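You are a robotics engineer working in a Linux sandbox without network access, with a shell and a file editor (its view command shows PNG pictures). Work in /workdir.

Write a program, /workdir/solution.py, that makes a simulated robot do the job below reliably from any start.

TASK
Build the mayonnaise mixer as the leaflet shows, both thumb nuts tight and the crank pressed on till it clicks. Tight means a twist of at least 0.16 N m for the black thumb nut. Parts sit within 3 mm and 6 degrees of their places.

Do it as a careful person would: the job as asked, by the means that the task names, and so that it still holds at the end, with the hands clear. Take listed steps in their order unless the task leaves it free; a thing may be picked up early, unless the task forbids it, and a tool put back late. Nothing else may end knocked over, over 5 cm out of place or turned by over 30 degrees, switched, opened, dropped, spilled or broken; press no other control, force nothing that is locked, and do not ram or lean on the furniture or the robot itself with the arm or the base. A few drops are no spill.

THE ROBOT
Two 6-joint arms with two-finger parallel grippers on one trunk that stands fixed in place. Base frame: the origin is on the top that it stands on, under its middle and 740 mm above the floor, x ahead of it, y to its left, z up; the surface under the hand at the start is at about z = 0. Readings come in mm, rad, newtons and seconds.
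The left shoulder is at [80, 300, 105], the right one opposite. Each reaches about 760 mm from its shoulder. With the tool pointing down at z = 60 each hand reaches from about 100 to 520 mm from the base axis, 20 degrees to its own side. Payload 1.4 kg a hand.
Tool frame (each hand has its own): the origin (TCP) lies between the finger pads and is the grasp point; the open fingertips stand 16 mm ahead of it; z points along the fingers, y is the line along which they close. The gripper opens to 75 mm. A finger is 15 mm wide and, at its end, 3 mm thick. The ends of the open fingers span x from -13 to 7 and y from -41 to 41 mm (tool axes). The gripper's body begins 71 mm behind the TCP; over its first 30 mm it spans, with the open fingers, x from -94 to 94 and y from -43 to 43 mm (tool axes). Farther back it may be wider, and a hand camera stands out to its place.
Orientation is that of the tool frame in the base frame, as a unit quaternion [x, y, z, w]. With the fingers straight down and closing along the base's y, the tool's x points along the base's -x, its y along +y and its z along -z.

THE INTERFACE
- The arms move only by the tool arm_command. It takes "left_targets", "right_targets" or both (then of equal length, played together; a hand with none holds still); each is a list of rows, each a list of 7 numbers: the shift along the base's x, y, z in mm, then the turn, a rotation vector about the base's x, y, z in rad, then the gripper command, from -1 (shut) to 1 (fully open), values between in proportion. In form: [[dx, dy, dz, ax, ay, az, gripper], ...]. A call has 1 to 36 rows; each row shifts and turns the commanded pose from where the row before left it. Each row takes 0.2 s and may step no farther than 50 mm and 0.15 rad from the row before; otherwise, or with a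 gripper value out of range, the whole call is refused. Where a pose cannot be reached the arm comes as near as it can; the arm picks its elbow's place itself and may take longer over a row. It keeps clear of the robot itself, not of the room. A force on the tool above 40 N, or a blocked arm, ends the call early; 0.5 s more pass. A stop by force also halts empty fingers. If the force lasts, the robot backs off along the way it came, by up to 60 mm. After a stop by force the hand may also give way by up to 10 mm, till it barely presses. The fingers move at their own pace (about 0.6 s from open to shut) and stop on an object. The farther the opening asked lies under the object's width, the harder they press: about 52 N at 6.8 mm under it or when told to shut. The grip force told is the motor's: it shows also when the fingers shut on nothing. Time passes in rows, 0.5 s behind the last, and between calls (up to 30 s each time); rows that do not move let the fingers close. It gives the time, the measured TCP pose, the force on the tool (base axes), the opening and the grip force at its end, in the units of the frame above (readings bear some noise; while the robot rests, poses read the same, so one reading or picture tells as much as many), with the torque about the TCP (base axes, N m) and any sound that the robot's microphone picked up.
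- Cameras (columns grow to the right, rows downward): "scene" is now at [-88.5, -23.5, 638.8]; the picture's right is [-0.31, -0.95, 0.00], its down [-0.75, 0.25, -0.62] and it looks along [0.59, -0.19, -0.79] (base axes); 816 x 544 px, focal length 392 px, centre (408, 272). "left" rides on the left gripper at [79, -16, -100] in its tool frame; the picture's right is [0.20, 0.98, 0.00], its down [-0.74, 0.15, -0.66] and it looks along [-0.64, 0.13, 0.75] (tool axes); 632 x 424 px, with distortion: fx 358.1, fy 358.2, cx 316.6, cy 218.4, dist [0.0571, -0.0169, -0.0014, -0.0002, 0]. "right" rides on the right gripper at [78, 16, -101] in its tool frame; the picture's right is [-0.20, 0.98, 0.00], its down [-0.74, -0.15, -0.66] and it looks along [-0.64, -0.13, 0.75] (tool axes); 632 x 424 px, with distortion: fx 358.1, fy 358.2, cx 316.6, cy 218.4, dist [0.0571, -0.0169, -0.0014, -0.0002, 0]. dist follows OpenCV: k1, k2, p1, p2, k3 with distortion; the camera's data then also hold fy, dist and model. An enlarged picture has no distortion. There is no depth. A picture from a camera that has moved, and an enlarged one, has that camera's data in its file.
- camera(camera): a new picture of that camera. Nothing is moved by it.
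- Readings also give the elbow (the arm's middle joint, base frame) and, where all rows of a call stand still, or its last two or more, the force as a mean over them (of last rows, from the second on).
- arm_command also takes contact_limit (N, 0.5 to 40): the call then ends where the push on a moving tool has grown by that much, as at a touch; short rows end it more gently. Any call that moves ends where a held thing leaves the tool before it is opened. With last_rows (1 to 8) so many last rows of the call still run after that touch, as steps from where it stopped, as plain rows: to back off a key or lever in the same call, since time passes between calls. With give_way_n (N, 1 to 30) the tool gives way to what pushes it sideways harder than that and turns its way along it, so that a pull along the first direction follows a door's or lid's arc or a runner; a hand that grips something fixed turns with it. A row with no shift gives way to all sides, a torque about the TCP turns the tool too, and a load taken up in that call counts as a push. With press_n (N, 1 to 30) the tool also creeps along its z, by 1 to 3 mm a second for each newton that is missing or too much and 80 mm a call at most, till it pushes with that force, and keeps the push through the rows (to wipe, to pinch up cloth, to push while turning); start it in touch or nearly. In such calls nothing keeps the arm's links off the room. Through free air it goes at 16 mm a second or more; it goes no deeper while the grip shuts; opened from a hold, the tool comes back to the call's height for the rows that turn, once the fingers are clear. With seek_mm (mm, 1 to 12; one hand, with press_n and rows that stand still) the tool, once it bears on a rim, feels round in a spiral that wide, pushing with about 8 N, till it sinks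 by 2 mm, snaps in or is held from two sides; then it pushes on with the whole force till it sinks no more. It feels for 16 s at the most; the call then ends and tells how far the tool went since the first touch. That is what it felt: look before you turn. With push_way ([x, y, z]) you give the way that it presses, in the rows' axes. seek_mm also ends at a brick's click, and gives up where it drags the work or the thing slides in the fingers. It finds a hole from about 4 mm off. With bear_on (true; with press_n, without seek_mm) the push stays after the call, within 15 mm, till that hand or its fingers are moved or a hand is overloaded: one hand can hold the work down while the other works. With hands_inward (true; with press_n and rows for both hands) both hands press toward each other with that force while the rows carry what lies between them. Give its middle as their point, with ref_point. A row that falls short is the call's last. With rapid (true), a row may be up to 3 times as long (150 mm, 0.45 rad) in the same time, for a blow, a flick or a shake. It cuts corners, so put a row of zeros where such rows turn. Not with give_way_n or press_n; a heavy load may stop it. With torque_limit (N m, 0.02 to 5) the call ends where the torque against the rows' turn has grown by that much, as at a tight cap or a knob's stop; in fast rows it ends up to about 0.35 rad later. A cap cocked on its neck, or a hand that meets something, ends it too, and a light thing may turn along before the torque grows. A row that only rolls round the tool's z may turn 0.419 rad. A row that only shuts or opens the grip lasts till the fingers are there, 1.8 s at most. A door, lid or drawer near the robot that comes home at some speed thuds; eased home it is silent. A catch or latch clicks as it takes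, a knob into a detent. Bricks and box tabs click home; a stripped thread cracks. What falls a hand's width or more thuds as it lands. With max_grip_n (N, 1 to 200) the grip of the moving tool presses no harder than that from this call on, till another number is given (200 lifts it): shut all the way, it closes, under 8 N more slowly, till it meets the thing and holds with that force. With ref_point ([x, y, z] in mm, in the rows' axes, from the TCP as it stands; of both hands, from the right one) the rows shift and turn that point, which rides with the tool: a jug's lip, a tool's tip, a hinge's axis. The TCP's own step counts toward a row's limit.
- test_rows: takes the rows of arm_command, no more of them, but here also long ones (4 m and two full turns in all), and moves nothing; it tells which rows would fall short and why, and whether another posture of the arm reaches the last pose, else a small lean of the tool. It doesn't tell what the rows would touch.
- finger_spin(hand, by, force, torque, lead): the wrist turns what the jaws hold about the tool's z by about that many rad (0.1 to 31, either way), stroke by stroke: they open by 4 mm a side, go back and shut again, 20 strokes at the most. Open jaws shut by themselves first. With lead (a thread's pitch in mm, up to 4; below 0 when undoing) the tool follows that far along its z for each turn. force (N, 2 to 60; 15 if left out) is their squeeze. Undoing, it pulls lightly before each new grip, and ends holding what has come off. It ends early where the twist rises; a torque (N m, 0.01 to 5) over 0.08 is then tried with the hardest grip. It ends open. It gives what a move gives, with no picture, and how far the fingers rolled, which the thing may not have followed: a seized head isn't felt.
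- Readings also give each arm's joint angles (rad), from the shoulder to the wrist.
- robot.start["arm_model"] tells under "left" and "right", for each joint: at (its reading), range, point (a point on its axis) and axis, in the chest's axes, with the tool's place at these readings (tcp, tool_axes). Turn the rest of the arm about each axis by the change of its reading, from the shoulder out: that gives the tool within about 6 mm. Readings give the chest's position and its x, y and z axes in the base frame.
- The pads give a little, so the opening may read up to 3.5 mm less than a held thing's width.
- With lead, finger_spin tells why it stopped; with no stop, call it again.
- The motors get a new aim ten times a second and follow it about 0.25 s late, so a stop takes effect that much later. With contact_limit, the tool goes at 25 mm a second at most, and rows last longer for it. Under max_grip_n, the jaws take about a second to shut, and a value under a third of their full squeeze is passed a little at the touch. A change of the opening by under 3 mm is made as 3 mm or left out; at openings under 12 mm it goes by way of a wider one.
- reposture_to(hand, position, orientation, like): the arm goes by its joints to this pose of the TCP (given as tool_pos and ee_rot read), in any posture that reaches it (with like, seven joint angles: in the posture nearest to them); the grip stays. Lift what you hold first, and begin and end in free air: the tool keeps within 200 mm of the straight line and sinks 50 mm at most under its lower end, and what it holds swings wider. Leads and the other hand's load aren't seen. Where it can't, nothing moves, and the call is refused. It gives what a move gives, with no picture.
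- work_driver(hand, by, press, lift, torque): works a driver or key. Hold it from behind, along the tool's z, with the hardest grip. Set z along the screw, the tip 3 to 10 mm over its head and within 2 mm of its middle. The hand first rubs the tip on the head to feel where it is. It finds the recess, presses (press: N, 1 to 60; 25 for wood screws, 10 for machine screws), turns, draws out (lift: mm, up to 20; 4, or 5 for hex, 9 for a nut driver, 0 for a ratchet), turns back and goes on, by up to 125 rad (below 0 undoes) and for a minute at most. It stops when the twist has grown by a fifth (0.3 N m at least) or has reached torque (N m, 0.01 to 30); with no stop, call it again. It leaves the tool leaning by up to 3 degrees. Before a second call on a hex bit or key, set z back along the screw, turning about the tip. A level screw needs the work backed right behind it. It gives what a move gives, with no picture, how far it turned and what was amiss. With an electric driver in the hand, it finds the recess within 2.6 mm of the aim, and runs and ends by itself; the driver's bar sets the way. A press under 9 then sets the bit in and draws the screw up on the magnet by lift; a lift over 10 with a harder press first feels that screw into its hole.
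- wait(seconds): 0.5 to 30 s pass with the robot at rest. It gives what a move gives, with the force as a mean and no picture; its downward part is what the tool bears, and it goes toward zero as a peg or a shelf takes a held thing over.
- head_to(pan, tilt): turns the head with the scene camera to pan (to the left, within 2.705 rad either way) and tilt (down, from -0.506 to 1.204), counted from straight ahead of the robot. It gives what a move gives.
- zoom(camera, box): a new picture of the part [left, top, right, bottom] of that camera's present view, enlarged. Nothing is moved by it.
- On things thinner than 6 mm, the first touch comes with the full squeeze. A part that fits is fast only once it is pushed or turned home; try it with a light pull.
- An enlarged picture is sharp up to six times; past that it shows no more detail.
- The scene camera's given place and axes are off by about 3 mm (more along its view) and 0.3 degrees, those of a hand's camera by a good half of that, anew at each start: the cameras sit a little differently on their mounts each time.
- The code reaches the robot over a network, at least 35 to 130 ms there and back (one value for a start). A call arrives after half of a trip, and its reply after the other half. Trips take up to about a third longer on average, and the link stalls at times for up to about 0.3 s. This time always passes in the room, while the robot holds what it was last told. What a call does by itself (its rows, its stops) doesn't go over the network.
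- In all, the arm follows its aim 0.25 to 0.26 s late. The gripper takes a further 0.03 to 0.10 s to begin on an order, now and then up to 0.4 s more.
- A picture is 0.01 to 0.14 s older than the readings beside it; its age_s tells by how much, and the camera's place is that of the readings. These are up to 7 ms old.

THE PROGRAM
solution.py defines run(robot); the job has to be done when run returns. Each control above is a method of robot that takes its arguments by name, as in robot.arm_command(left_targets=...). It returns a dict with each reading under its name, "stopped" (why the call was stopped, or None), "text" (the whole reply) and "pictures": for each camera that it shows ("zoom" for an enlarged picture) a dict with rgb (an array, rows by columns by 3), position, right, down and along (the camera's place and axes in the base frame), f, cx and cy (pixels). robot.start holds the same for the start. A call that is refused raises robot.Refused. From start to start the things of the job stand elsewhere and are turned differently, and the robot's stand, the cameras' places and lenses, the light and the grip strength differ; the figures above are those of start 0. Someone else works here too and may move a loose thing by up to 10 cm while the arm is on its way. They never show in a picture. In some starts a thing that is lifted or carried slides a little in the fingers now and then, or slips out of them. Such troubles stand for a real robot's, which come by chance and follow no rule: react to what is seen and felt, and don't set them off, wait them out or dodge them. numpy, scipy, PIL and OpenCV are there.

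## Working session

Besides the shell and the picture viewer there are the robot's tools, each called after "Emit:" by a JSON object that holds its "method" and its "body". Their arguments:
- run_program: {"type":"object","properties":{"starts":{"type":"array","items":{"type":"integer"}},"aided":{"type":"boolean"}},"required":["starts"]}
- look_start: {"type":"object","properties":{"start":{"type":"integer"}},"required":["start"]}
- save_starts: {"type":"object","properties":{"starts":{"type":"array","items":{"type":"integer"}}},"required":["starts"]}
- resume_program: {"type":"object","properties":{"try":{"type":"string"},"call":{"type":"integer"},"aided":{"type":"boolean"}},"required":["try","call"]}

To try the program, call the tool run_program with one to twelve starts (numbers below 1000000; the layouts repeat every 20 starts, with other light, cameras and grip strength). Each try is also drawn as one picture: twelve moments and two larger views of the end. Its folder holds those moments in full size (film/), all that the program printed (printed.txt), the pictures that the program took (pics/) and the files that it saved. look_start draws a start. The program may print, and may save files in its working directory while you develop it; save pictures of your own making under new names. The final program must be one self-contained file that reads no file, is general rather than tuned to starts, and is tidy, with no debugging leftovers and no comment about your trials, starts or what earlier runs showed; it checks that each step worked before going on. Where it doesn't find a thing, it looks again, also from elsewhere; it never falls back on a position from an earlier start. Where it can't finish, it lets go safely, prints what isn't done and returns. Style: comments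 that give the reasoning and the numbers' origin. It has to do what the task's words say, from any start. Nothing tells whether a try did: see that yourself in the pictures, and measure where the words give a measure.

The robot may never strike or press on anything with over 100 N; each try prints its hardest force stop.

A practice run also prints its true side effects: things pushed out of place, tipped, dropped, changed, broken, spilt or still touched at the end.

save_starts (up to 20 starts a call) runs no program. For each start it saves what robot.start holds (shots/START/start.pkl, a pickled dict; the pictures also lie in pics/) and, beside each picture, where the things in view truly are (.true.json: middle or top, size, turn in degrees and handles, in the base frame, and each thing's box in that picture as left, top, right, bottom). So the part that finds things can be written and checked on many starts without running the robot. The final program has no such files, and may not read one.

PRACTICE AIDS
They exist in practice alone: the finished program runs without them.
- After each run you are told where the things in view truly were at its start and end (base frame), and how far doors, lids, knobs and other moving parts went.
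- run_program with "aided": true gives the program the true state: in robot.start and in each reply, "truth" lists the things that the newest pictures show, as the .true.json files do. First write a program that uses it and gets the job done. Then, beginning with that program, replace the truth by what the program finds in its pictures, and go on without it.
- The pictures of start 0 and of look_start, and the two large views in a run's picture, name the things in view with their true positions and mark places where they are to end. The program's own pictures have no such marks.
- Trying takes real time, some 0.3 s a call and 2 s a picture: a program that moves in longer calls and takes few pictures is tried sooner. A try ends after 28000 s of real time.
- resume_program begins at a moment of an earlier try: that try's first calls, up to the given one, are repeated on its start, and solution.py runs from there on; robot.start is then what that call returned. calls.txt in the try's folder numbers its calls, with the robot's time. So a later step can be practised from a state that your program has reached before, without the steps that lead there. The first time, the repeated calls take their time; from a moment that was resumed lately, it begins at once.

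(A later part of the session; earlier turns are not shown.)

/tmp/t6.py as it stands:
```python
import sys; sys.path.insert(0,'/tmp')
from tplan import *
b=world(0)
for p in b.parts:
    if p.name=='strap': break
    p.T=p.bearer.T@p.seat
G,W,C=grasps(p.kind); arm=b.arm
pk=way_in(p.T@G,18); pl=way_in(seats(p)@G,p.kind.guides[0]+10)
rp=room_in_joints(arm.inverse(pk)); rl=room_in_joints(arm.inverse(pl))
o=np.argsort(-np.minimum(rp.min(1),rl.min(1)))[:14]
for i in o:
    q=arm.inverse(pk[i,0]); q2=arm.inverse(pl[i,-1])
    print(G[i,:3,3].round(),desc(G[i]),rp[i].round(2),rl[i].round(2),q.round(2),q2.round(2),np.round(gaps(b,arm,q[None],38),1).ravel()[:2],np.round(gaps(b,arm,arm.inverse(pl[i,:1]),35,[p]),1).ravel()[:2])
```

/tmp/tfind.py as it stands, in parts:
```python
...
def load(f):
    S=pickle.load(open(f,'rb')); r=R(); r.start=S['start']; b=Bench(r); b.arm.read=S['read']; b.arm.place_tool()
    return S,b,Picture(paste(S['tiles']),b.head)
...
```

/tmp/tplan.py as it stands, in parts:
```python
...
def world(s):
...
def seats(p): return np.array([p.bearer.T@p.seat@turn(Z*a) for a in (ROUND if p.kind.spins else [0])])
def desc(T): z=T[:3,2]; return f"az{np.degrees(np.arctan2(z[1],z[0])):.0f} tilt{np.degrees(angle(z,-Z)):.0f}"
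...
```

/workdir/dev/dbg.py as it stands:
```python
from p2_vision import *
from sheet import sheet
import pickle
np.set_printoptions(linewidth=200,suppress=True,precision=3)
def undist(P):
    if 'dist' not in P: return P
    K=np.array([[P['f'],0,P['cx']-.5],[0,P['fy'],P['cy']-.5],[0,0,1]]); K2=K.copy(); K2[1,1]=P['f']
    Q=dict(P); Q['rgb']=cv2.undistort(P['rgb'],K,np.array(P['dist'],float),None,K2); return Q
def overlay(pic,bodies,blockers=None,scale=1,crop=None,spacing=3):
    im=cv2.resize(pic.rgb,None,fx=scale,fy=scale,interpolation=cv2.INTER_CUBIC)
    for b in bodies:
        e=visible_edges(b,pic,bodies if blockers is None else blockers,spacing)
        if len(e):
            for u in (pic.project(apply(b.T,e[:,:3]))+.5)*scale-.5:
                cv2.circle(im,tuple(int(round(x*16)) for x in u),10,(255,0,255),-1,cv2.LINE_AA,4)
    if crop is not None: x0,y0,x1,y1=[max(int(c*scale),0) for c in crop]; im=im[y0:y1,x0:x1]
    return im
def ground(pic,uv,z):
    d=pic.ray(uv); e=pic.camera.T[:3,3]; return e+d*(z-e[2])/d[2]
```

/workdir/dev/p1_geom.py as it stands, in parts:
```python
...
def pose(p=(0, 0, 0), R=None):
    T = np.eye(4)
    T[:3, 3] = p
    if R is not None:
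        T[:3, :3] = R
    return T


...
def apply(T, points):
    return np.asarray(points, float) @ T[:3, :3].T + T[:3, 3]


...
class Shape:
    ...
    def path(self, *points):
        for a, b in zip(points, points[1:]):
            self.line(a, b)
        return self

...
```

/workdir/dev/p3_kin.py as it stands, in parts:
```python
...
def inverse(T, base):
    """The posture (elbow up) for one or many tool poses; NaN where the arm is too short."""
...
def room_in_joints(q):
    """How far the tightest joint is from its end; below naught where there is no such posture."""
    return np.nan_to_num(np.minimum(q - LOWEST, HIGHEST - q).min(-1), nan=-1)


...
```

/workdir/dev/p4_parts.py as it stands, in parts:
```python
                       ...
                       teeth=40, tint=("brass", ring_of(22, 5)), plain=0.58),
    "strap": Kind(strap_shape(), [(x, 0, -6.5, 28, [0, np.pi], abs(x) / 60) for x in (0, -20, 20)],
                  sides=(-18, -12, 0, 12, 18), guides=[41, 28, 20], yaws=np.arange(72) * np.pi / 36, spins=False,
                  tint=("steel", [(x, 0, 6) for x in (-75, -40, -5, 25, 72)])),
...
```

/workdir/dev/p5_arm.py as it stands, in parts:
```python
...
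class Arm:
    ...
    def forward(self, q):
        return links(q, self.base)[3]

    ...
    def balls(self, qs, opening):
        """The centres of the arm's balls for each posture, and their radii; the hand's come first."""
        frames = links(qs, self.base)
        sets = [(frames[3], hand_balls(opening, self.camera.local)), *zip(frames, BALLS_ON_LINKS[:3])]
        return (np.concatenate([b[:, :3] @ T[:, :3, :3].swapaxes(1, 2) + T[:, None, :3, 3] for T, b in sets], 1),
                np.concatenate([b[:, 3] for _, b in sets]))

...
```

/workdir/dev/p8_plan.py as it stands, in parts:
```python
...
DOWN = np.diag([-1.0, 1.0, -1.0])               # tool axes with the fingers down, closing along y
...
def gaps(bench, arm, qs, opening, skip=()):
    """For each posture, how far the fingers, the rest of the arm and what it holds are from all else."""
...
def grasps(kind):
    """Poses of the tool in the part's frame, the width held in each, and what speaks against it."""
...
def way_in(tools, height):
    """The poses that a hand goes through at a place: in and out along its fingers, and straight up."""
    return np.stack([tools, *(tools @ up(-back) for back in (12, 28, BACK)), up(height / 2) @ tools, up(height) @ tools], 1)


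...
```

View /workdir/start0/pics/000_scene.png

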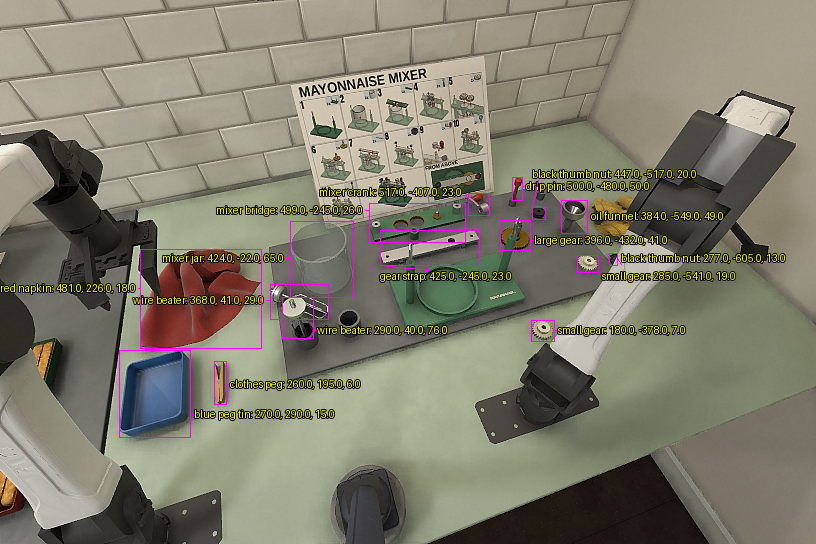

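```bash
cd /workdir; python /tmp/t6.py; python /tmp/tplan.py '[1]' v; ls runs/002_start0 runs/002_start0/pics | head -60
```

```text
[-16.  -3.  16.] az143 tilt29 [0.64 0.63 0.61 0.59 0.64 0.64] [0.33 0.28 0.21 0.14 0.24 0.14] [ 0.15  0.13  2.09  0.55  1.23 -1.42] [ 0.2  -0.32  1.68  1.4   1.25 -1.37] [-0.3 -9.1] [ 4.  34.5]
[-17.  -3.  16.] az131 tilt23 [0.71 0.7  0.69 0.68 0.71 0.71] [0.33 0.28 0.21 0.14 0.23 0.13] [ 0.23  0.14  2.07  0.57  1.39 -1.35] [ 0.32 -0.29  1.66  1.4   1.42 -1.27] [ 1.1 -7.4] [ 3.7 40.7]
[-17.  -3.  16.] az131 tilt23 [0.53 0.54 0.55 0.57 0.53 0.53] [0.31 0.26 0.19 0.12 0.22 0.12] [-0.04  0.19  2.1   0.55  1.3   1.53] [-0.12 -0.3   1.75  1.42  1.27  1.45] [ 0.8 -3.9] [ 3.1 16.2]
[-19.  -3.  15.] az113 tilt19 [0.77 0.77 0.77 0.77 0.77 0.77] [0.31 0.26 0.2  0.13 0.21 0.11] [ 0.3   0.18  2.03  0.6   1.54 -1.29] [ 0.42 -0.25  1.63  1.42  1.58 -1.17] [ 1.  -7.6] [ 3.4 45. ]
[ 3. -3. 16.] az131 tilt23 [0.65 0.64 0.63 0.62 0.65 0.65] [0.3  0.25 0.19 0.12 0.21 0.11] [ 0.17  0.13  2.08  0.58  1.36 -1.41] [ 0.22 -0.31  1.66  1.42  1.38 -1.36] [-0.7 -9. ] [ 2.6 34.6]
[-19.  -3.  15.] az113 tilt19 [0.46 0.47 0.47 0.48 0.46 0.46] [0.3  0.25 0.19 0.12 0.21 0.11] [0.03 0.16 2.1  0.57 1.45 1.6 ] [-0.01 -0.32  1.72  1.43  1.44  1.56] [ 0.8 -7. ] [ 3.  24.2]
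[ 1. -3. 15.] az113 tilt19 [0.72 0.71 0.71 0.71 0.72 0.72] [0.3  0.25 0.19 0.12 0.2  0.1 ] [ 0.24  0.16  2.05  0.59  1.52 -1.34] [ 0.33 -0.28  1.65  1.43  1.55 -1.25] [ 0.2 -8.2] [ 2.5 38.8]
[-16.  -3.  16.] az143 tilt29 [0.6  0.61 0.64 0.66 0.6  0.6 ] [0.31 0.25 0.18 0.1  0.21 0.11] [-0.1   0.24  2.09  0.54  1.15  1.46] [-0.21 -0.28  1.77  1.42  1.12  1.34] [0.8 1.1] [0.3 8.3]
[ 1. -3. 15.] az113 tilt19 [0.52 0.53 0.54 0.54 0.52 0.52] [0.29 0.24 0.18 0.11 0.19 0.1 ] [-0.04  0.16  2.09  0.58  1.43  1.53] [-0.11 -0.31  1.71  1.44  1.41  1.46] [ 0.8 -2. ] [ 2.3 26.1]
[-14.  -3.  16.] az152 tilt35 [0.57 0.55 0.53 0.5  0.57 0.57] [0.31 0.26 0.18 0.1  0.22 0.12] [ 0.08  0.14  2.1   0.55  1.07 -1.49] [ 0.08 -0.32  1.7   1.41  1.07 -1.49] [ -2.1 -11.3] [ 4.3 25.9]
[21. -3. 15.] az113 tilt19 [0.66 0.65 0.65 0.65 0.66 0.66] [0.29 0.24 0.17 0.11 0.19 0.09] [ 0.18  0.14  2.07  0.6   1.5  -1.4 ] [ 0.24 -0.3   1.66  1.44  1.52 -1.35] [-0.7 -8.3] [ 2.5 33.9]
[ 3. -3. 16.] az131 tilt23 [0.59 0.6  0.62 0.64 0.59 0.59] [0.29 0.23 0.17 0.09 0.19 0.09] [-0.11  0.2   2.09  0.57  1.28  1.47] [-0.22 -0.28  1.73  1.44  1.25  1.35] [0.8 3.9] [ 0.2 20.5]
[ 4. -3. 16.] az143 tilt29 [0.58 0.57 0.55 0.52 0.58 0.58] [0.29 0.24 0.17 0.09 0.2  0.1 ] [ 0.09  0.13  2.09  0.58  1.21 -1.48] [ 0.09 -0.32  1.67  1.43  1.21 -1.48] [ -2.6 -11.8] [ 2.7 29.8]
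[23. -3. 16.] az131 tilt23 [0.59 0.58 0.57 0.55 0.59 0.59] [0.28 0.23 0.16 0.09 0.18 0.09] [ 0.1   0.13  2.08  0.59  1.34 -1.47] [ 0.11 -0.31  1.66  1.45  1.35 -1.46] [ -2.5 -11.3] [ 2.6 31.4]
jar (np.float64(1.2), np.float64(3.4), 'part', 'az-45 tilt38', 'pick', 'az52 tilt38', 'place', 'az30 tilt38', array([ 0.43, -0.58,  2.32,  0.75,  1.51, -0.07])) 0.1
bridge (np.float64(1.12), np.int64(20), 'part', 'az135 tilt30', 'pick', 'az45 tilt30', 'place', 'az45 tilt30', array([ 0.17, -0.48,  2.05,  1.13,  1.28, -0.55])) 0.2
left beater (np.float64(1.04), np.int64(8), 'part', 'az-45 tilt38', 'pick', 'az49 tilt38', 'place', 'az15 tilt38', array([ 0.36, -0.5 ,  2.11,  0.88,  1.63,  0.08])) 0.1
right beater (np.float64(1.18), np.int64(8), 'part', 'az0 tilt38', 'pick', 'az10 tilt38', 'place', 'az15 tilt38', array([ 0.15, -0.54,  2.13,  0.9 ,  1.51, -0.09])) 0.1
left small gear (np.float64(1.54), np.int64(22), 'part', 'az75 tilt23', 'pick', 'az-15 tilt23', 'place', 'az15 tilt23', array([ 0.34, -0.24,  1.83,  1.16,  1.6 ,  0.07])) 0.3
right small gear (np.float64(0.76), np.int64(22), 'part', 'az30 tilt23', 'pick', 'az-32 tilt38', 'place', 'az15 tilt23', array([ 0.18, -0.27,  1.86,  1.17,  1.54, -0.08])) 0.2
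large gear (np.float64(0.73), np.int64(14), 'part', 'az75 tilt30', 'pick', 'az-15 tilt30', 'place', 'az0 tilt30', array([-0.02, -0.4 ,  1.9 ,  1.12,  1.56, -0.01])) 0.1
strap None 0.0
left thumb nut (np.float64(0.6), np.float64(26.6), 'part', 'az0 tilt23', 'pick', 'az-54 tilt23', 'place', 'az30 tilt23', array([ 0.52, -0.14,  1.68,  1.21,  1.57, -0.  ])) 0.1
right thumb nut (np.float64(0.68), np.float64(26.6), 'part', 'az60 tilt30', 'pick', 'az-43 tilt30', 'place', 'az-15 tilt30', array([-0.19, -0.38,  1.89,  1.11,  1.61,  0.07])) 0.2
crank (np.float64(2.55), np.float64(23.4), 'part', 'az-90 tilt68', 'pick', 'az-113 tilt22', 'place', 'az-0 tilt68', array([-0.03, -1.  ,  2.4 ,  0.56,  1.54, -0.01])) 0.2
funnel (np.float64(0.88), np.int64(48), 'part', 'az-150 tilt38', 'pick', 'az-34 tilt38', 'place', 'az15 tilt38', array([ 0.33, -0.59,  1.95,  1.13,  1.61,  0.05])) 0.2
drip pin (np.float64(1.24), np.int64(16), 'part', 'az75 tilt38', 'pick', 'az-15 tilt38', 'place', 'az15 tilt38', array([ 0.33, -0.57,  1.87,  1.18,  1.61,  0.05])) 0.1
1 1.2 1.1 1.0 1.2 1.5 0.8 0.7 --strap 0.6 0.7 2.5 0.9 1.2 2
runs/002_start0:
calls.txt
film
film.png
pics
printed.txt
solution.py

runs/002_start0/pics:
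000_left.json
000_left.png
000_right.json
000_right.png
000_scene.json
000_scene.png
001_zoom.json
001_zoom.png
002_zoom.json
002_zoom.png
003_zoom.json
003_zoom.png
004_zoom.json
004_zoom.png
005_zoom.json
005_zoom.png
006_zoom.json
006_zoom.png
007_zoom.json
007_zoom.png
008_zoom.json
008_zoom.png
009_zoom.json
009_zoom.png
010_zoom.json
010_zoom.png
011_zoom.json
011_zoom.png
012_zoom.json
012_zoom.png
```

```bash
cd /workdir; python - <<'E'
import re
s=open('dev/p4_parts.py').read()
s=s.replace('''[(x, 0, -6.5, 28, [0, np.pi], abs(x) / 60) for x in (0, -20, 20)],
                  sides=(-18, -12, 0, 12, 18), guides=[41, 28, 20]''','''[(x, 0, -6, 28, [0, np.pi], abs(x) / 60) for x in (0, -10, 10, -20, 20)],
                  sides=(-15, -12, -9, 0, 9, 12, 15), guides=[41, 28, 20]''')
open('dev/p4_parts.py','w').write(s)
E
cat > /tmp/t6.py <<'E'
import sys; sys.path.insert(0,'/tmp')
from tplan import *
for s in (0,9):
  b=world(s)
  for p in b.parts:
    if p.name=='strap': break
    p.T=p.bearer.T@p.seat
  G,W,C=grasps(p.kind); arm=b.arm
  pk=way_in(p.T@G,18); pl=way_in(seats(p)@G,30)
  rp=room_in_joints(arm.inverse(pk)); rl=room_in_joints(arm.inverse(pl))
  rows=[]
  for i in np.flatnonzero((rp.min(1)>.05)&(rl[:,[0,4,5]].min(1)>0.03)):
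    g1=np.min(gaps(b,arm,arm.inverse(pk[i]),38),1)[:2]; g2=np.min(gaps(b,arm,arm.inverse(pl[i,[0,4,5]]),30,[p]),1)[:2]
    rows.append((min(g1[1],g2[1],4*g1[0]+3,4*g2[0]),i,g1,g2))
  for _,i,g1,g2 in sorted(rows,key=lambda r:-r[0])[:10]:
    print(G[i,:3,3].round(),desc(G[i]),rl[i].round(2),arm.inverse(pk[i,0]).round(2),g1.round(1),g2.round(1))
E
python /tmp/t6.py
cat > /tmp/t7.py <<'E'
import sys; sys.path.insert(0,'/tmp')
from tplan import *
b=world(0); w=b.watcher
rng=np.random.default_rng(0)
from scipy.optimize import minimize
def cost(q):
    C=w.forward(q)@w.camera.local; p=apply(inv(C),[310,-255,130]); uv=358*p[:2]/p[2]
    c,r=w.balls(q[None],75); 
    return (norm(C[:3,3]-[400,290,340])/40)**2+(uv[0]/40)**2+((uv[1]+50)/25)**2+(max(0,.25-room_in_joints(q))*30)**2+(max(0,220-(c[0,:,1]-r).min())/10)**2+(C[2,0]*3)**2+(max(0,150-(c[0,:,2]-r).min())/10)**2
res=sorted((minimize(cost,np.array([.2,.2,1.2,1,1.57,0])+rng.normal(0,.6,6),method='Nelder-Mead',options=dict(maxfev=3000)) for _ in range(8)),key=lambda r:r.fun)
for r in res[:4]:
    C=w.forward(r.x)@w.camera.local;c,rr=w.balls(r.x[None],75); print(round(r.fun,2),r.x.round(2),C[:3,3].round(),C[:3,:3].T.round(2).tolist(),(c[0]-rr[:,None]).min(0).round(),(c[0]+rr[:,None]).max(0).round())
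E
python /tmp/t7.py
```

```text
[-6. -2. 15.] az159 tilt24 [ 0.15  0.1   0.03 -0.04  0.1   0.04] [-0.13  0.35  1.91  0.78  1.16  1.43] [ 2.4 15.7] [ 2.5 10.4]
[ 1. -2. 14.] az130 tilt12 [ 0.15  0.1   0.04 -0.03  0.09  0.03] [-0.03  0.28  1.91  0.8   1.43  1.54] [2.4 7.6] [ 2.  25.3]
[-6. -2. 15.] az153 tilt25 [ 0.2   0.15  0.07 -0.    0.14  0.08] [-0.13  0.31  1.97  0.71  1.15  1.43] [ 2.  12.2] [ 1.7 11. ]
[-7. -2. 14.] az150 tilt17 [ 0.16  0.11  0.04 -0.03  0.1   0.04] [-0.07  0.31  1.92  0.78  1.3   1.5 ] [2.4 9.8] [ 1.7 16.9]
[23. -2. 15.] az142 tilt19 [ 0.17  0.12  0.05 -0.02  0.11  0.06] [-0.16  0.29  1.95  0.74  1.28  1.41] [ 2.  14.7] [ 1.6 24.8]
[-17.  -2.  14.] az150 tilt17 [ 0.17  0.12  0.06 -0.02  0.11  0.06] [-0.04  0.3   1.92  0.77  1.3   1.53] [2.4 6. ] [ 3.2 15.3]
[11. -2. 15.] az122 tilt14 [0.19 0.14 0.08 0.01 0.13 0.07] [-0.07  0.24  1.97  0.73  1.43  1.51] [2.  6.6] [ 1.4 27.5]
[ 5. -2. 15.] az160 tilt32 [ 0.16  0.1   0.03 -0.05  0.1   0.04] [-0.21  0.38  1.94  0.74  1.02  1.33] [ 2.  16.8] [1.3 6. ]
[24. -2. 15.] az153 tilt25 [ 0.15  0.1   0.02 -0.05  0.09  0.03] [-0.22  0.34  1.93  0.76  1.14  1.34] [ 2.  19.6] [ 1.2 21.5]
[-7. -2. 15.] az142 tilt19 [0.21 0.16 0.09 0.02 0.15 0.09] [-0.07  0.27  1.98  0.71  1.3   1.5 ] [2.  4.7] [ 1.1 17.4]
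[-6. -3. 16.] az148 tilt27 [ 0.14  0.09  0.01 -0.07  0.09  0.03] [-0.16  0.11  2.23  0.61  1.14  1.41] [1.7 8.7] [ 0.2 11.5]
[-7. -3. 16.] az136 tilt21 [ 0.16  0.11  0.04 -0.03  0.11  0.05] [-0.09  0.05  2.24  0.61  1.29  1.49] [ 1.7 -0.2] [ 0.1 17.9]
[11. -3. 15.] az117 tilt17 [ 0.15  0.1   0.04 -0.03  0.1   0.04] [-0.08  0.02  2.23  0.64  1.42  1.49] [1.7 1.6] [-0.2 27.8]
[20. -3. 15.] az90 tilt15 [ 0.15  0.1   0.04 -0.03  0.09  0.04] [-0.03 -0.    2.23  0.65  1.56  1.54] [ 1.7 -1.5] [-0.3 31.7]
[ 3. -2. 15.] az142 tilt19 [ 0.15  0.1   0.03 -0.03  0.09  0.04] [ 0.18  0.03  2.16  0.7   1.35 -1.39] [ 0.5 -2.3] [ 6.9 34.4]
[ 3. -3. 16.] az136 tilt21 [ 0.15  0.1   0.03 -0.05  0.09  0.04] [-0.12  0.06  2.23  0.62  1.28  1.45] [1.7 5.2] [-0.6 20.5]
[21. -3. 15.] az117 tilt17 [ 0.14  0.09  0.03 -0.04  0.09  0.04] [-0.12  0.03  2.23  0.64  1.41  1.46] [1.7 7.5] [-0.6 28.6]
[-17.  -2.  15.] az142 tilt19 [ 0.18  0.13  0.07 -0.    0.12  0.07] [ 0.25  0.05  2.15  0.68  1.37 -1.32] [ 1.7 -2.5] [ 6.5 40.5]
[-16.  -2.  15.] az153 tilt25 [ 0.18  0.13  0.06 -0.02  0.13  0.07] [ 0.17  0.03  2.17  0.67  1.22 -1.39] [ 0.9 -2.7] [ 7.1 34.3]
[-7. -2. 15.] az142 tilt19 [ 0.16  0.12  0.05 -0.02  0.11  0.06] [ 0.22  0.04  2.15  0.69  1.36 -1.35] [ 1.3 -2.9] [ 7.  37.1]
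0.66 [-0.11  0.19  0.93  1.29  0.28 -0.82] [400. 298. 335.] [[-0.95, 0.25, -0.2], [-0.29, -0.42, 0.86], [0.14, 0.87, 0.47]] [ 49. 220. 145.] [467. 440. 572.]
0.66 [-0.11  0.19  0.93  1.29  0.28 -0.82] [400. 298. 335.] [[-0.95, 0.25, -0.2], [-0.29, -0.42, 0.86], [0.14, 0.87, 0.47]] [ 49. 220. 145.] [467. 440. 572.]
0.66 [-0.11  0.19  0.93  1.29  0.28 -0.82] [400. 298. 335.] [[-0.95, 0.25, -0.2], [-0.29, -0.42, 0.86], [0.14, 0.87, 0.47]] [ 49. 220. 145.] [467. 440. 572.]
0.66 [-0.11  0.19  0.93  1.29  0.28 -0.82] [400. 298. 335.] [[-0.95, 0.25, -0.2], [-0.29, -0.42, 0.86], [0.13, 0.87, 0.47]] [ 49. 220. 145.] [467. 440. 572.]
```

```bash
cd /workdir; sed -i 's/uv=358\*p\[:2\]\/p\[2\]/uv=358*p[:2]\/max(p[2],50)+(p[2]<50)*300/; s/for _ in range(8)/for _ in range(12)/' /tmp/t7.py; python /tmp/t7.py; head -20 runs/007_start4/calls.txt; python - <<'E'
import pickle
s=pickle.load(open('/workdir/shots/0/start.pkl','rb')); print(s.keys()); print(s['text'][:1500])
E
```

```text
0.74 [-0.03  0.18  0.93  1.29  0.56 -0.8 ] [397. 294. 334.] [[-0.92, 0.31, -0.23], [-0.31, -0.21, 0.93], [0.24, 0.93, 0.29]] [ 48. 243. 146.] [475. 446. 574.]
0.74 [-0.02  0.18  0.94  1.29  0.56 -0.8 ] [397. 295. 333.] [[-0.92, 0.31, -0.23], [-0.3, -0.21, 0.93], [0.24, 0.93, 0.28]] [ 48. 243. 146.] [475. 446. 574.]
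2.42 [ 0.01 -0.14  1.4   0.79  0.68 -0.72] [387. 296. 338.] [[-0.79, 0.37, -0.49], [-0.57, -0.14, 0.81], [0.23, 0.92, 0.32]] [ -4. 245. 146.] [462. 448. 546.]
2.73 [ 0.03  0.41  0.6   1.29  0.64 -0.66] [439. 311. 342.] [[-0.9, 0.36, -0.22], [-0.31, -0.19, 0.93], [0.3, 0.91, 0.29]] [ 67. 248. 140.] [523. 462. 577.]
1 2.8 s arm_command
2 6.2 s arm_command
3 7.0 s arm_command
4 7.8 s arm_command
5 7.9 s camera
6 8.7 s arm_command
7 9.5 s arm_command
8 9.6 s camera
9 10.4 s arm_command
10 11.2 s arm_command
11 11.3 s camera
12 12.1 s arm_command
13 12.9 s arm_command
14 13.0 s camera
15 13.8 s arm_command
16 14.8 s arm_command
17 14.9 s camera
18 15.7 s arm_command
19 16.5 s arm_command
20 16.6 s camera
dict_keys(['stopped', 'text', 'time_s', 'left_tool_pos', 'left_ee_rot', 'left_ft_force', 'left_torque', 'left_opening', 'left_finger_force', 'left_joint angles', 'left_elbow', 'right_tool_pos', 'right_ee_rot', 'right_ft_force', 'right_torque', 'right_opening', 'right_finger_force', 'right_joint angles', 'right_elbow', 'chest position', 'chest axes', 'head pan, tilt', 'pictures', 'arm_model'])
time_s: 0.0
left_tool_pos: [399.0, 293.0, 114.9]
left_ee_rot: [-0.005, 1.0, -0.009, 0.0]
left_ft_force: [-0.7, 0.2, -0.1]
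left_torque: [0.03, -0.03, -0.01]
left_opening: 75.0
left_finger_force: 0.0
left_joint angles: [0.009, 0.433, 0.0, 1.337, 1.372, 1.553, 0.019]
left_elbow: [190.9, 299.1, 345.0]
right_tool_pos: [186.1, -628.3, 116.7]
right_ee_rot: [0.01, 1.0, 0.004, -0.006]
right_ft_force: [0.1, 0.1, -0.1]
right_torque: [-0.04, 0.02, 0.0]
right_opening: 75.0
right_finger_force: 0.0
right_joint angles: [-1.091, 0.394, 0.0, 1.388, 1.374, 1.578, -1.072]
right_elbow: [116.1, -408.0, 349.0]
chest position: [-0.0, 0.2, 105.1]
chest axes: [[1.0, 0.0, 0.0], [0.0, 1.0, 0.0], [0.0, 0.0, 1.0]]
head pan, tilt: [-0.318, 0.904]
```

```bash
cd /workdir; python - <<'E'
s=open('/tmp/t7.py').read()
s=s.replace("uv=358*p[:2]/max(p[2],50)+(p[2]<50)*300","uv=358*np.arctan2(p[:2],p[2])")
s=s.replace("rng.normal(0,.6,6)","rng.normal(0,.5,6)+[0,0,0,0,.7,0]")
open('/tmp/t7.py','w').write(s)
E
python /tmp/t7.py
```

```text
14.45 [ 0.11 -0.14  1.55  1.3   2.44  1.82] [372. 362. 281.] [[0.89, 0.06, 0.45], [-0.45, -0.04, 0.89], [0.07, -1.0, -0.0]] [ -5. 210. 146.] [424. 406. 513.]
14.45 [ 0.11 -0.14  1.55  1.3   2.44  1.82] [372. 362. 281.] [[0.89, 0.06, 0.45], [-0.45, -0.04, 0.89], [0.07, -1.0, -0.0]] [ -5. 210. 146.] [424. 406. 513.]
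14.46 [ 0.1  -0.13  1.55  1.3   2.44  1.82] [373. 362. 279.] [[0.89, 0.06, 0.45], [-0.45, -0.03, 0.89], [0.07, -1.0, -0.0]] [ -3. 210. 146.] [426. 406. 512.]
20.78 [ 0.14 -0.4   1.95  0.8   2.56  1.82] [378. 359. 274.] [[0.67, 0.07, 0.74], [-0.74, 0.03, 0.67], [0.03, -1.0, 0.07]] [-69. 212. 140.] [419. 403. 461.]
```

```bash
cd /workdir; cat > /tmp/t7.py <<'E'
import sys; sys.path.insert(0,'/tmp')
from tplan import *
b=world(0); w=b.watcher
for z in (200,240):
  for fw in (.3,.45):
    for side in (.2,.35):
      T=pose((400,230,z),rot(-Y*fw)@rot(-X*side)@rot(-Z*np.pi/2)@DOWN)
      q=w.inverse(T); C=T@w.camera.local; c,rr=w.balls(q[None],75)
      uv=[(358*p[:2]/p[2]).round() for p in apply(inv(C),[[310,-255,130],[310,-255,230],[500,-500,20],[420,-20,20]])]
      print(z,fw,side,q.round(2),C[:3,3].round(),C[:3,2].round(2),np.array(uv).tolist(),(c[0]-rr[:,None]).min(0).round(),(c[0]+rr[:,None]).max(0).round())
E
python /tmp/t7.py
```

```text
200 0.3 0.2 [-0.27  0.04  1.51  1.25  1.69  1.31] [360. 327. 274.] [ 0.31 -0.78 -0.55] [[-138.0, 162.0], [-135.0, 243.0], [-41.0, 119.0], [-63.0, -3.0]] [ 35. 145. 147.] [444. 367. 482.]
200 0.3 0.35 [-0.19  0.02  1.54  1.23  1.86  1.39] [365. 338. 260.] [ 0.27 -0.86 -0.43] [[-126.0, 110.0], [-121.0, 181.0], [-35.0, 70.0], [-58.0, -41.0]] [ 33. 159. 147.] [444. 379. 481.]
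200 0.45 0.2 [-0.29 -0.09  1.69  1.05  1.64  1.31] [349. 327. 268.] [ 0.39 -0.78 -0.49] [[-145.0, 174.0], [-130.0, 254.0], [-54.0, 116.0], [-87.0, -1.0]] [  8. 145. 147.] [443. 367. 477.]
200 0.45 0.35 [-0.2  -0.12  1.72  1.03  1.83  1.38] [356. 338. 254.] [ 0.33 -0.86 -0.38] [[-132.0, 121.0], [-116.0, 190.0], [-47.0, 66.0], [-81.0, -39.0]] [  0. 159. 146.] [443. 379. 476.]
240 0.3 0.2 [-0.27  0.1   1.28  1.42  1.69  1.31] [360. 327. 314.] [ 0.31 -0.78 -0.55] [[-139.0, 134.0], [-136.0, 208.0], [-45.0, 103.0], [-68.0, -28.0]] [ 40. 145. 147.] [444. 367. 522.]
240 0.3 0.35 [-0.19  0.07  1.31  1.4   1.86  1.39] [365. 338. 300.] [ 0.27 -0.86 -0.43] [[-128.0, 85.0], [-123.0, 152.0], [-38.0, 54.0], [-62.0, -67.0]] [ 38. 159. 147.] [444. 379. 521.]
240 0.45 0.2 [-0.29 -0.05  1.49  1.22  1.64  1.31] [349. 327. 308.] [ 0.39 -0.78 -0.49] [[-150.0, 146.0], [-136.0, 220.0], [-60.0, 100.0], [-96.0, -27.0]] [ 19. 145. 147.] [443. 367. 508.]
240 0.45 0.35 [-0.2  -0.08  1.52  1.19  1.83  1.38] [356. 338. 294.] [ 0.33 -0.86 -0.38] [[-137.0, 96.0], [-123.0, 161.0], [-52.0, 51.0], [-90.0, -66.0]] [ 12. 159. 147.] [443. 379. 507.]
```

```bash
cd /workdir; sed -i 's/for z in (200,240)/for z in (260,300)/; s/for fw in (.3,.45)/for fw in (.3,.5)/; s/for side in (.2,.35)/for side in (.8,.95)/; s/T=pose((400,230,z),rot(-Y\*fw)@rot(-X\*side)/T=pose((430,215,z),rot(-Z*.4)@rot(-Y*fw)@rot(-X*side)/' /tmp/t7.py; python /tmp/t7.py
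```

```text
260 0.3 0.8 [0.04 0.67 0.44 2.2  2.4  2.21] [461. 339. 268.] [-0.25 -0.97 -0.02] [[-9.0, -72.0], [-1.0, -14.0], [93.0, -117.0], [13.0, -241.0]] [ 88. 185. 128.] [504. 383. 522.]
260 0.3 0.95 [0.08  nan  nan  nan 2.5  2.4 ] [467. 338. 250.] [-0.29 -0.95  0.12] [[-1.0, -117.0], [7.0, -56.0], [110.0, -168.0], [26.0, -304.0]] [nan nan nan] [nan nan nan]
260 0.5 0.8 [0.07 0.38 0.96 1.84 2.48 2.28] [460. 340. 264.] [-0.25 -0.97  0.01] [[-26.0, -77.0], [-6.0, -22.0], [66.0, -143.0], [-36.0, -250.0]] [ 65. 186. 141.] [490. 383. 511.]
260 0.5 0.95 [0.11 0.53 0.81 2.1  2.58 2.51] [469. 337. 248.] [-0.31 -0.94  0.14] [[-18.0, -122.0], [1.0, -64.0], [82.0, -198.0], [-30.0, -315.0]] [ 77. 185. 135.] [500. 391. 495.]
300 0.3 0.8 [0.04  nan  nan  nan 2.4  2.21] [461. 339. 308.] [-0.25 -0.97 -0.02] [[-13.0, -95.0], [-4.0, -37.0], [91.0, -135.0], [8.0, -280.0]] [nan nan nan] [nan nan nan]
300 0.3 0.95 [0.08  nan  nan  nan 2.5  2.4 ] [467. 338. 290.] [-0.29 -0.95  0.12] [[-4.0, -142.0], [4.0, -80.0], [108.0, -188.0], [21.0, -353.0]] [nan nan nan] [nan nan nan]
300 0.5 0.8 [0.07 0.58 0.46 2.15 2.48 2.28] [460. 340. 304.] [-0.25 -0.97  0.01] [[-34.0, -99.0], [-14.0, -44.0], [60.0, -160.0], [-50.0, -288.0]] [ 81. 186. 132.] [490. 383. 551.]
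300 0.5 0.95 [0.11  nan  nan  nan 2.58 2.51] [469. 337. 288.] [-0.31 -0.94  0.14] [[-27.0, -147.0], [-7.0, -87.0], [76.0, -217.0], [-45.0, -363.0]] [nan nan nan] [nan nan nan]
```

```bash
cd /workdir; cat > /tmp/t7.py <<'E'
import sys; sys.path.insert(0,'/tmp')
from tplan import *
b=world(0); w=b.watcher
rng=np.random.default_rng(0)
Q=rng.uniform(LOWEST+.2,HIGHEST-.2,(2000000,6)); Q[:,0]=rng.uniform(-.6,.8,len(Q))
out=[]
pts=np.array([[305,-255,160],[305,-160,240],[305,-160,20],[255,-255,160],[305,-350,240]])
for q in np.split(Q,20):
    C=w.forward(q)@w.camera.local
    p=np.einsum('nji,nkj->nki',C[:,:3,:3],pts[None]-C[:,None,:3,3]); uv=358*p[...,:2]/np.maximum(p[...,2:],1)
    d=pts[0]-C[:,:3,3]; az=np.degrees(np.arctan2(d[:,0],-d[:,1])); el=np.degrees(np.arctan2(-d[:,2],np.hypot(d[:,0],d[:,1])))
    ok=(abs(uv[...,0])<230).all(1)&(uv[...,1]>-180).all(1)&(uv[...,1]<-20).all(1)&(az<5)&(az>-25)&(el>10)&(el<28)
    for i in np.flatnonzero(ok):
        c,r=w.balls(q[i][None],75); lo=(c[0]-r[:,None]).min(0); hi=(c[0]+r[:,None]).max(0)
        if lo[1]>190 and lo[2]>120: out.append((norm(q[i]-[0,.43,1.34,1.37,1.55,0]),q[i].round(2),C[i,:3,3].round(),round(az[i]),round(el[i]),uv[i,:3].round().tolist(),lo.round(),hi.round()))
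for o in sorted(out,key=lambda o:o[0])[:12]: print(*o[1:])
E
python /tmp/t7.py
```

```text
[ 0.28 -0.69  1.79  1.24  2.56  1.77] [251. 367. 330.] 5 15 [[-122.0, -71.0], [-90.0, -48.0], [-207.0, -160.0]] [-135.  205.  127.] [313. 411. 521.]
[ 0.16 -0.74  2.1   0.74  2.63  1.76] [314. 343. 311.] -1 14 [[-115.0, -68.0], [-79.0, -46.0], [-228.0, -132.0]] [-144.  197.  123.] [343. 386. 459.]
```

```bash
cd /workdir; cat > /tmp/t7.py <<'E'
import sys; sys.path.insert(0,'/tmp')
from tplan import *
from scipy.optimize import minimize
b=world(0); w=b.watcher
pts=np.array([[305,-255,160],[305,-160,240],[305,-160,20],[255,-255,160],[305,-350,240]])
def ev(q):
    C=w.forward(q)@w.camera.local; p=apply(inv(C),pts); uv=358*p[:,:2]/np.maximum(p[:,2:],100)
    d=pts[0]-C[:3,3]; az=np.degrees(np.arctan2(d[0],-d[1])); el=np.degrees(np.arctan2(-d[2],np.hypot(d[0],d[1])))
    c,r=w.balls(q[None],75); lo=(c[0]-r[:,None]).min(0); hi=(c[0]+r[:,None]).max(0)
    return C,uv,az,el,lo,hi,p
def cost(q):
    C,uv,az,el,lo,hi,p=ev(q)
    return ((az+14)/3)**2+((el-17)/4)**2+(((abs(uv[:,0])-230).clip(0)/10)**2).sum()+(((uv[:,1]+25).clip(0)/10)**2).sum()+(((-175-uv[:,1]).clip(0)/10)**2).sum()+(max(0,.15-room_in_joints(q))*40)**2+(max(0,205-lo[1])/5)**2+(max(0,120-lo[2])/5)**2+((p[:,2]<100).sum())*100+.2*norm(q-[0,.43,1.34,1.37,1.55,0])**2
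rng=np.random.default_rng(0)
seeds=[np.array([.16,-.74,2.1,.74,2.63,1.76])+rng.normal(0,.1,6) for _ in range(3)]+[np.array([.3,.2,1.2,1,2.8,q6])+rng.normal(0,.2,6) for q6 in (-1.5,-.7,0,.7,0,0)]+[np.array([.3,.2,1.5,0,2.8,q6])+rng.normal(0,.2,6) for q6 in (-.7,0,.7)]
for r in sorted((minimize(cost,s,method='Nelder-Mead',options=dict(maxfev=3000)) for s in seeds),key=lambda r:r.fun)[:7]:
    C,uv,az,el,lo,hi,p=ev(r.x); print(round(r.fun,2),r.x.round(2),C[:3,3].round(),round(az),round(el),uv[:3].round().tolist(),lo.round(),hi.round(),C[:3,1].round(2))
E
python /tmp/t7.py
```

```text
1.0 [ 0.38  0.39  1.51  1.39  2.96 -1.64] [465. 370. 355.] -14 17 [[184.0, -114.0], [230.0, -134.0], [118.0, -28.0]] [ 63. 248. 140.] [507. 492. 446.] [-0.56  0.61 -0.56]
1.08 [ 0.4   0.26  1.61  1.39  2.83 -1.86] [458. 362. 355.] -14 17 [[177.0, -120.0], [225.0, -132.0], [95.0, -46.0]] [ 52. 243. 144.] [486. 485. 459.] [-0.69  0.61 -0.39]
1.15 [0.11 0.09 1.12 1.36 2.57 1.91] [444. 354. 344.] -13 16 [[-139.0, -62.0], [-127.0, -24.0], [-231.0, -149.0]] [ 40. 205. 147.] [479. 398. 557.] [-0.62  0.08  0.78]
3.44 [ 0.26 -0.45  2.2   0.11  2.96  1.92] [419. 349. 324.] -11 15 [[-112.0, -51.0], [-75.0, -33.0], [-231.0, -57.0]] [-80. 205. 138.] [449. 403. 446.] [-0.95  0.28  0.14]
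3.53 [ 0.24 -0.41  2.26 -0.09  2.97  1.8 ] [432. 347. 312.] -12 14 [[-113.0, -48.0], [-75.0, -29.0], [-233.0, -52.0]] [-71. 204. 140.] [462. 401. 447.] [-0.94  0.3   0.14]
4.93 [ 0.26  0.48  1.48  1.15  2.97 -1.89] [511. 331. 326.] -19 15 [[176.0, -113.0], [233.0, -130.0], [109.0, -24.0]] [ 72. 210. 137.] [539. 451. 433.] [-0.54  0.64 -0.54]
5.88 [ 0.24 -0.34  2.53 -1.06  2.97  1.3 ] [425. 343. 301.] -11 13 [[-113.0, -44.0], [-71.0, -31.0], [-233.0, -29.0]] [-54. 203. 142.] [456. 394. 436.] [-0.95  0.32 -0.02]
```

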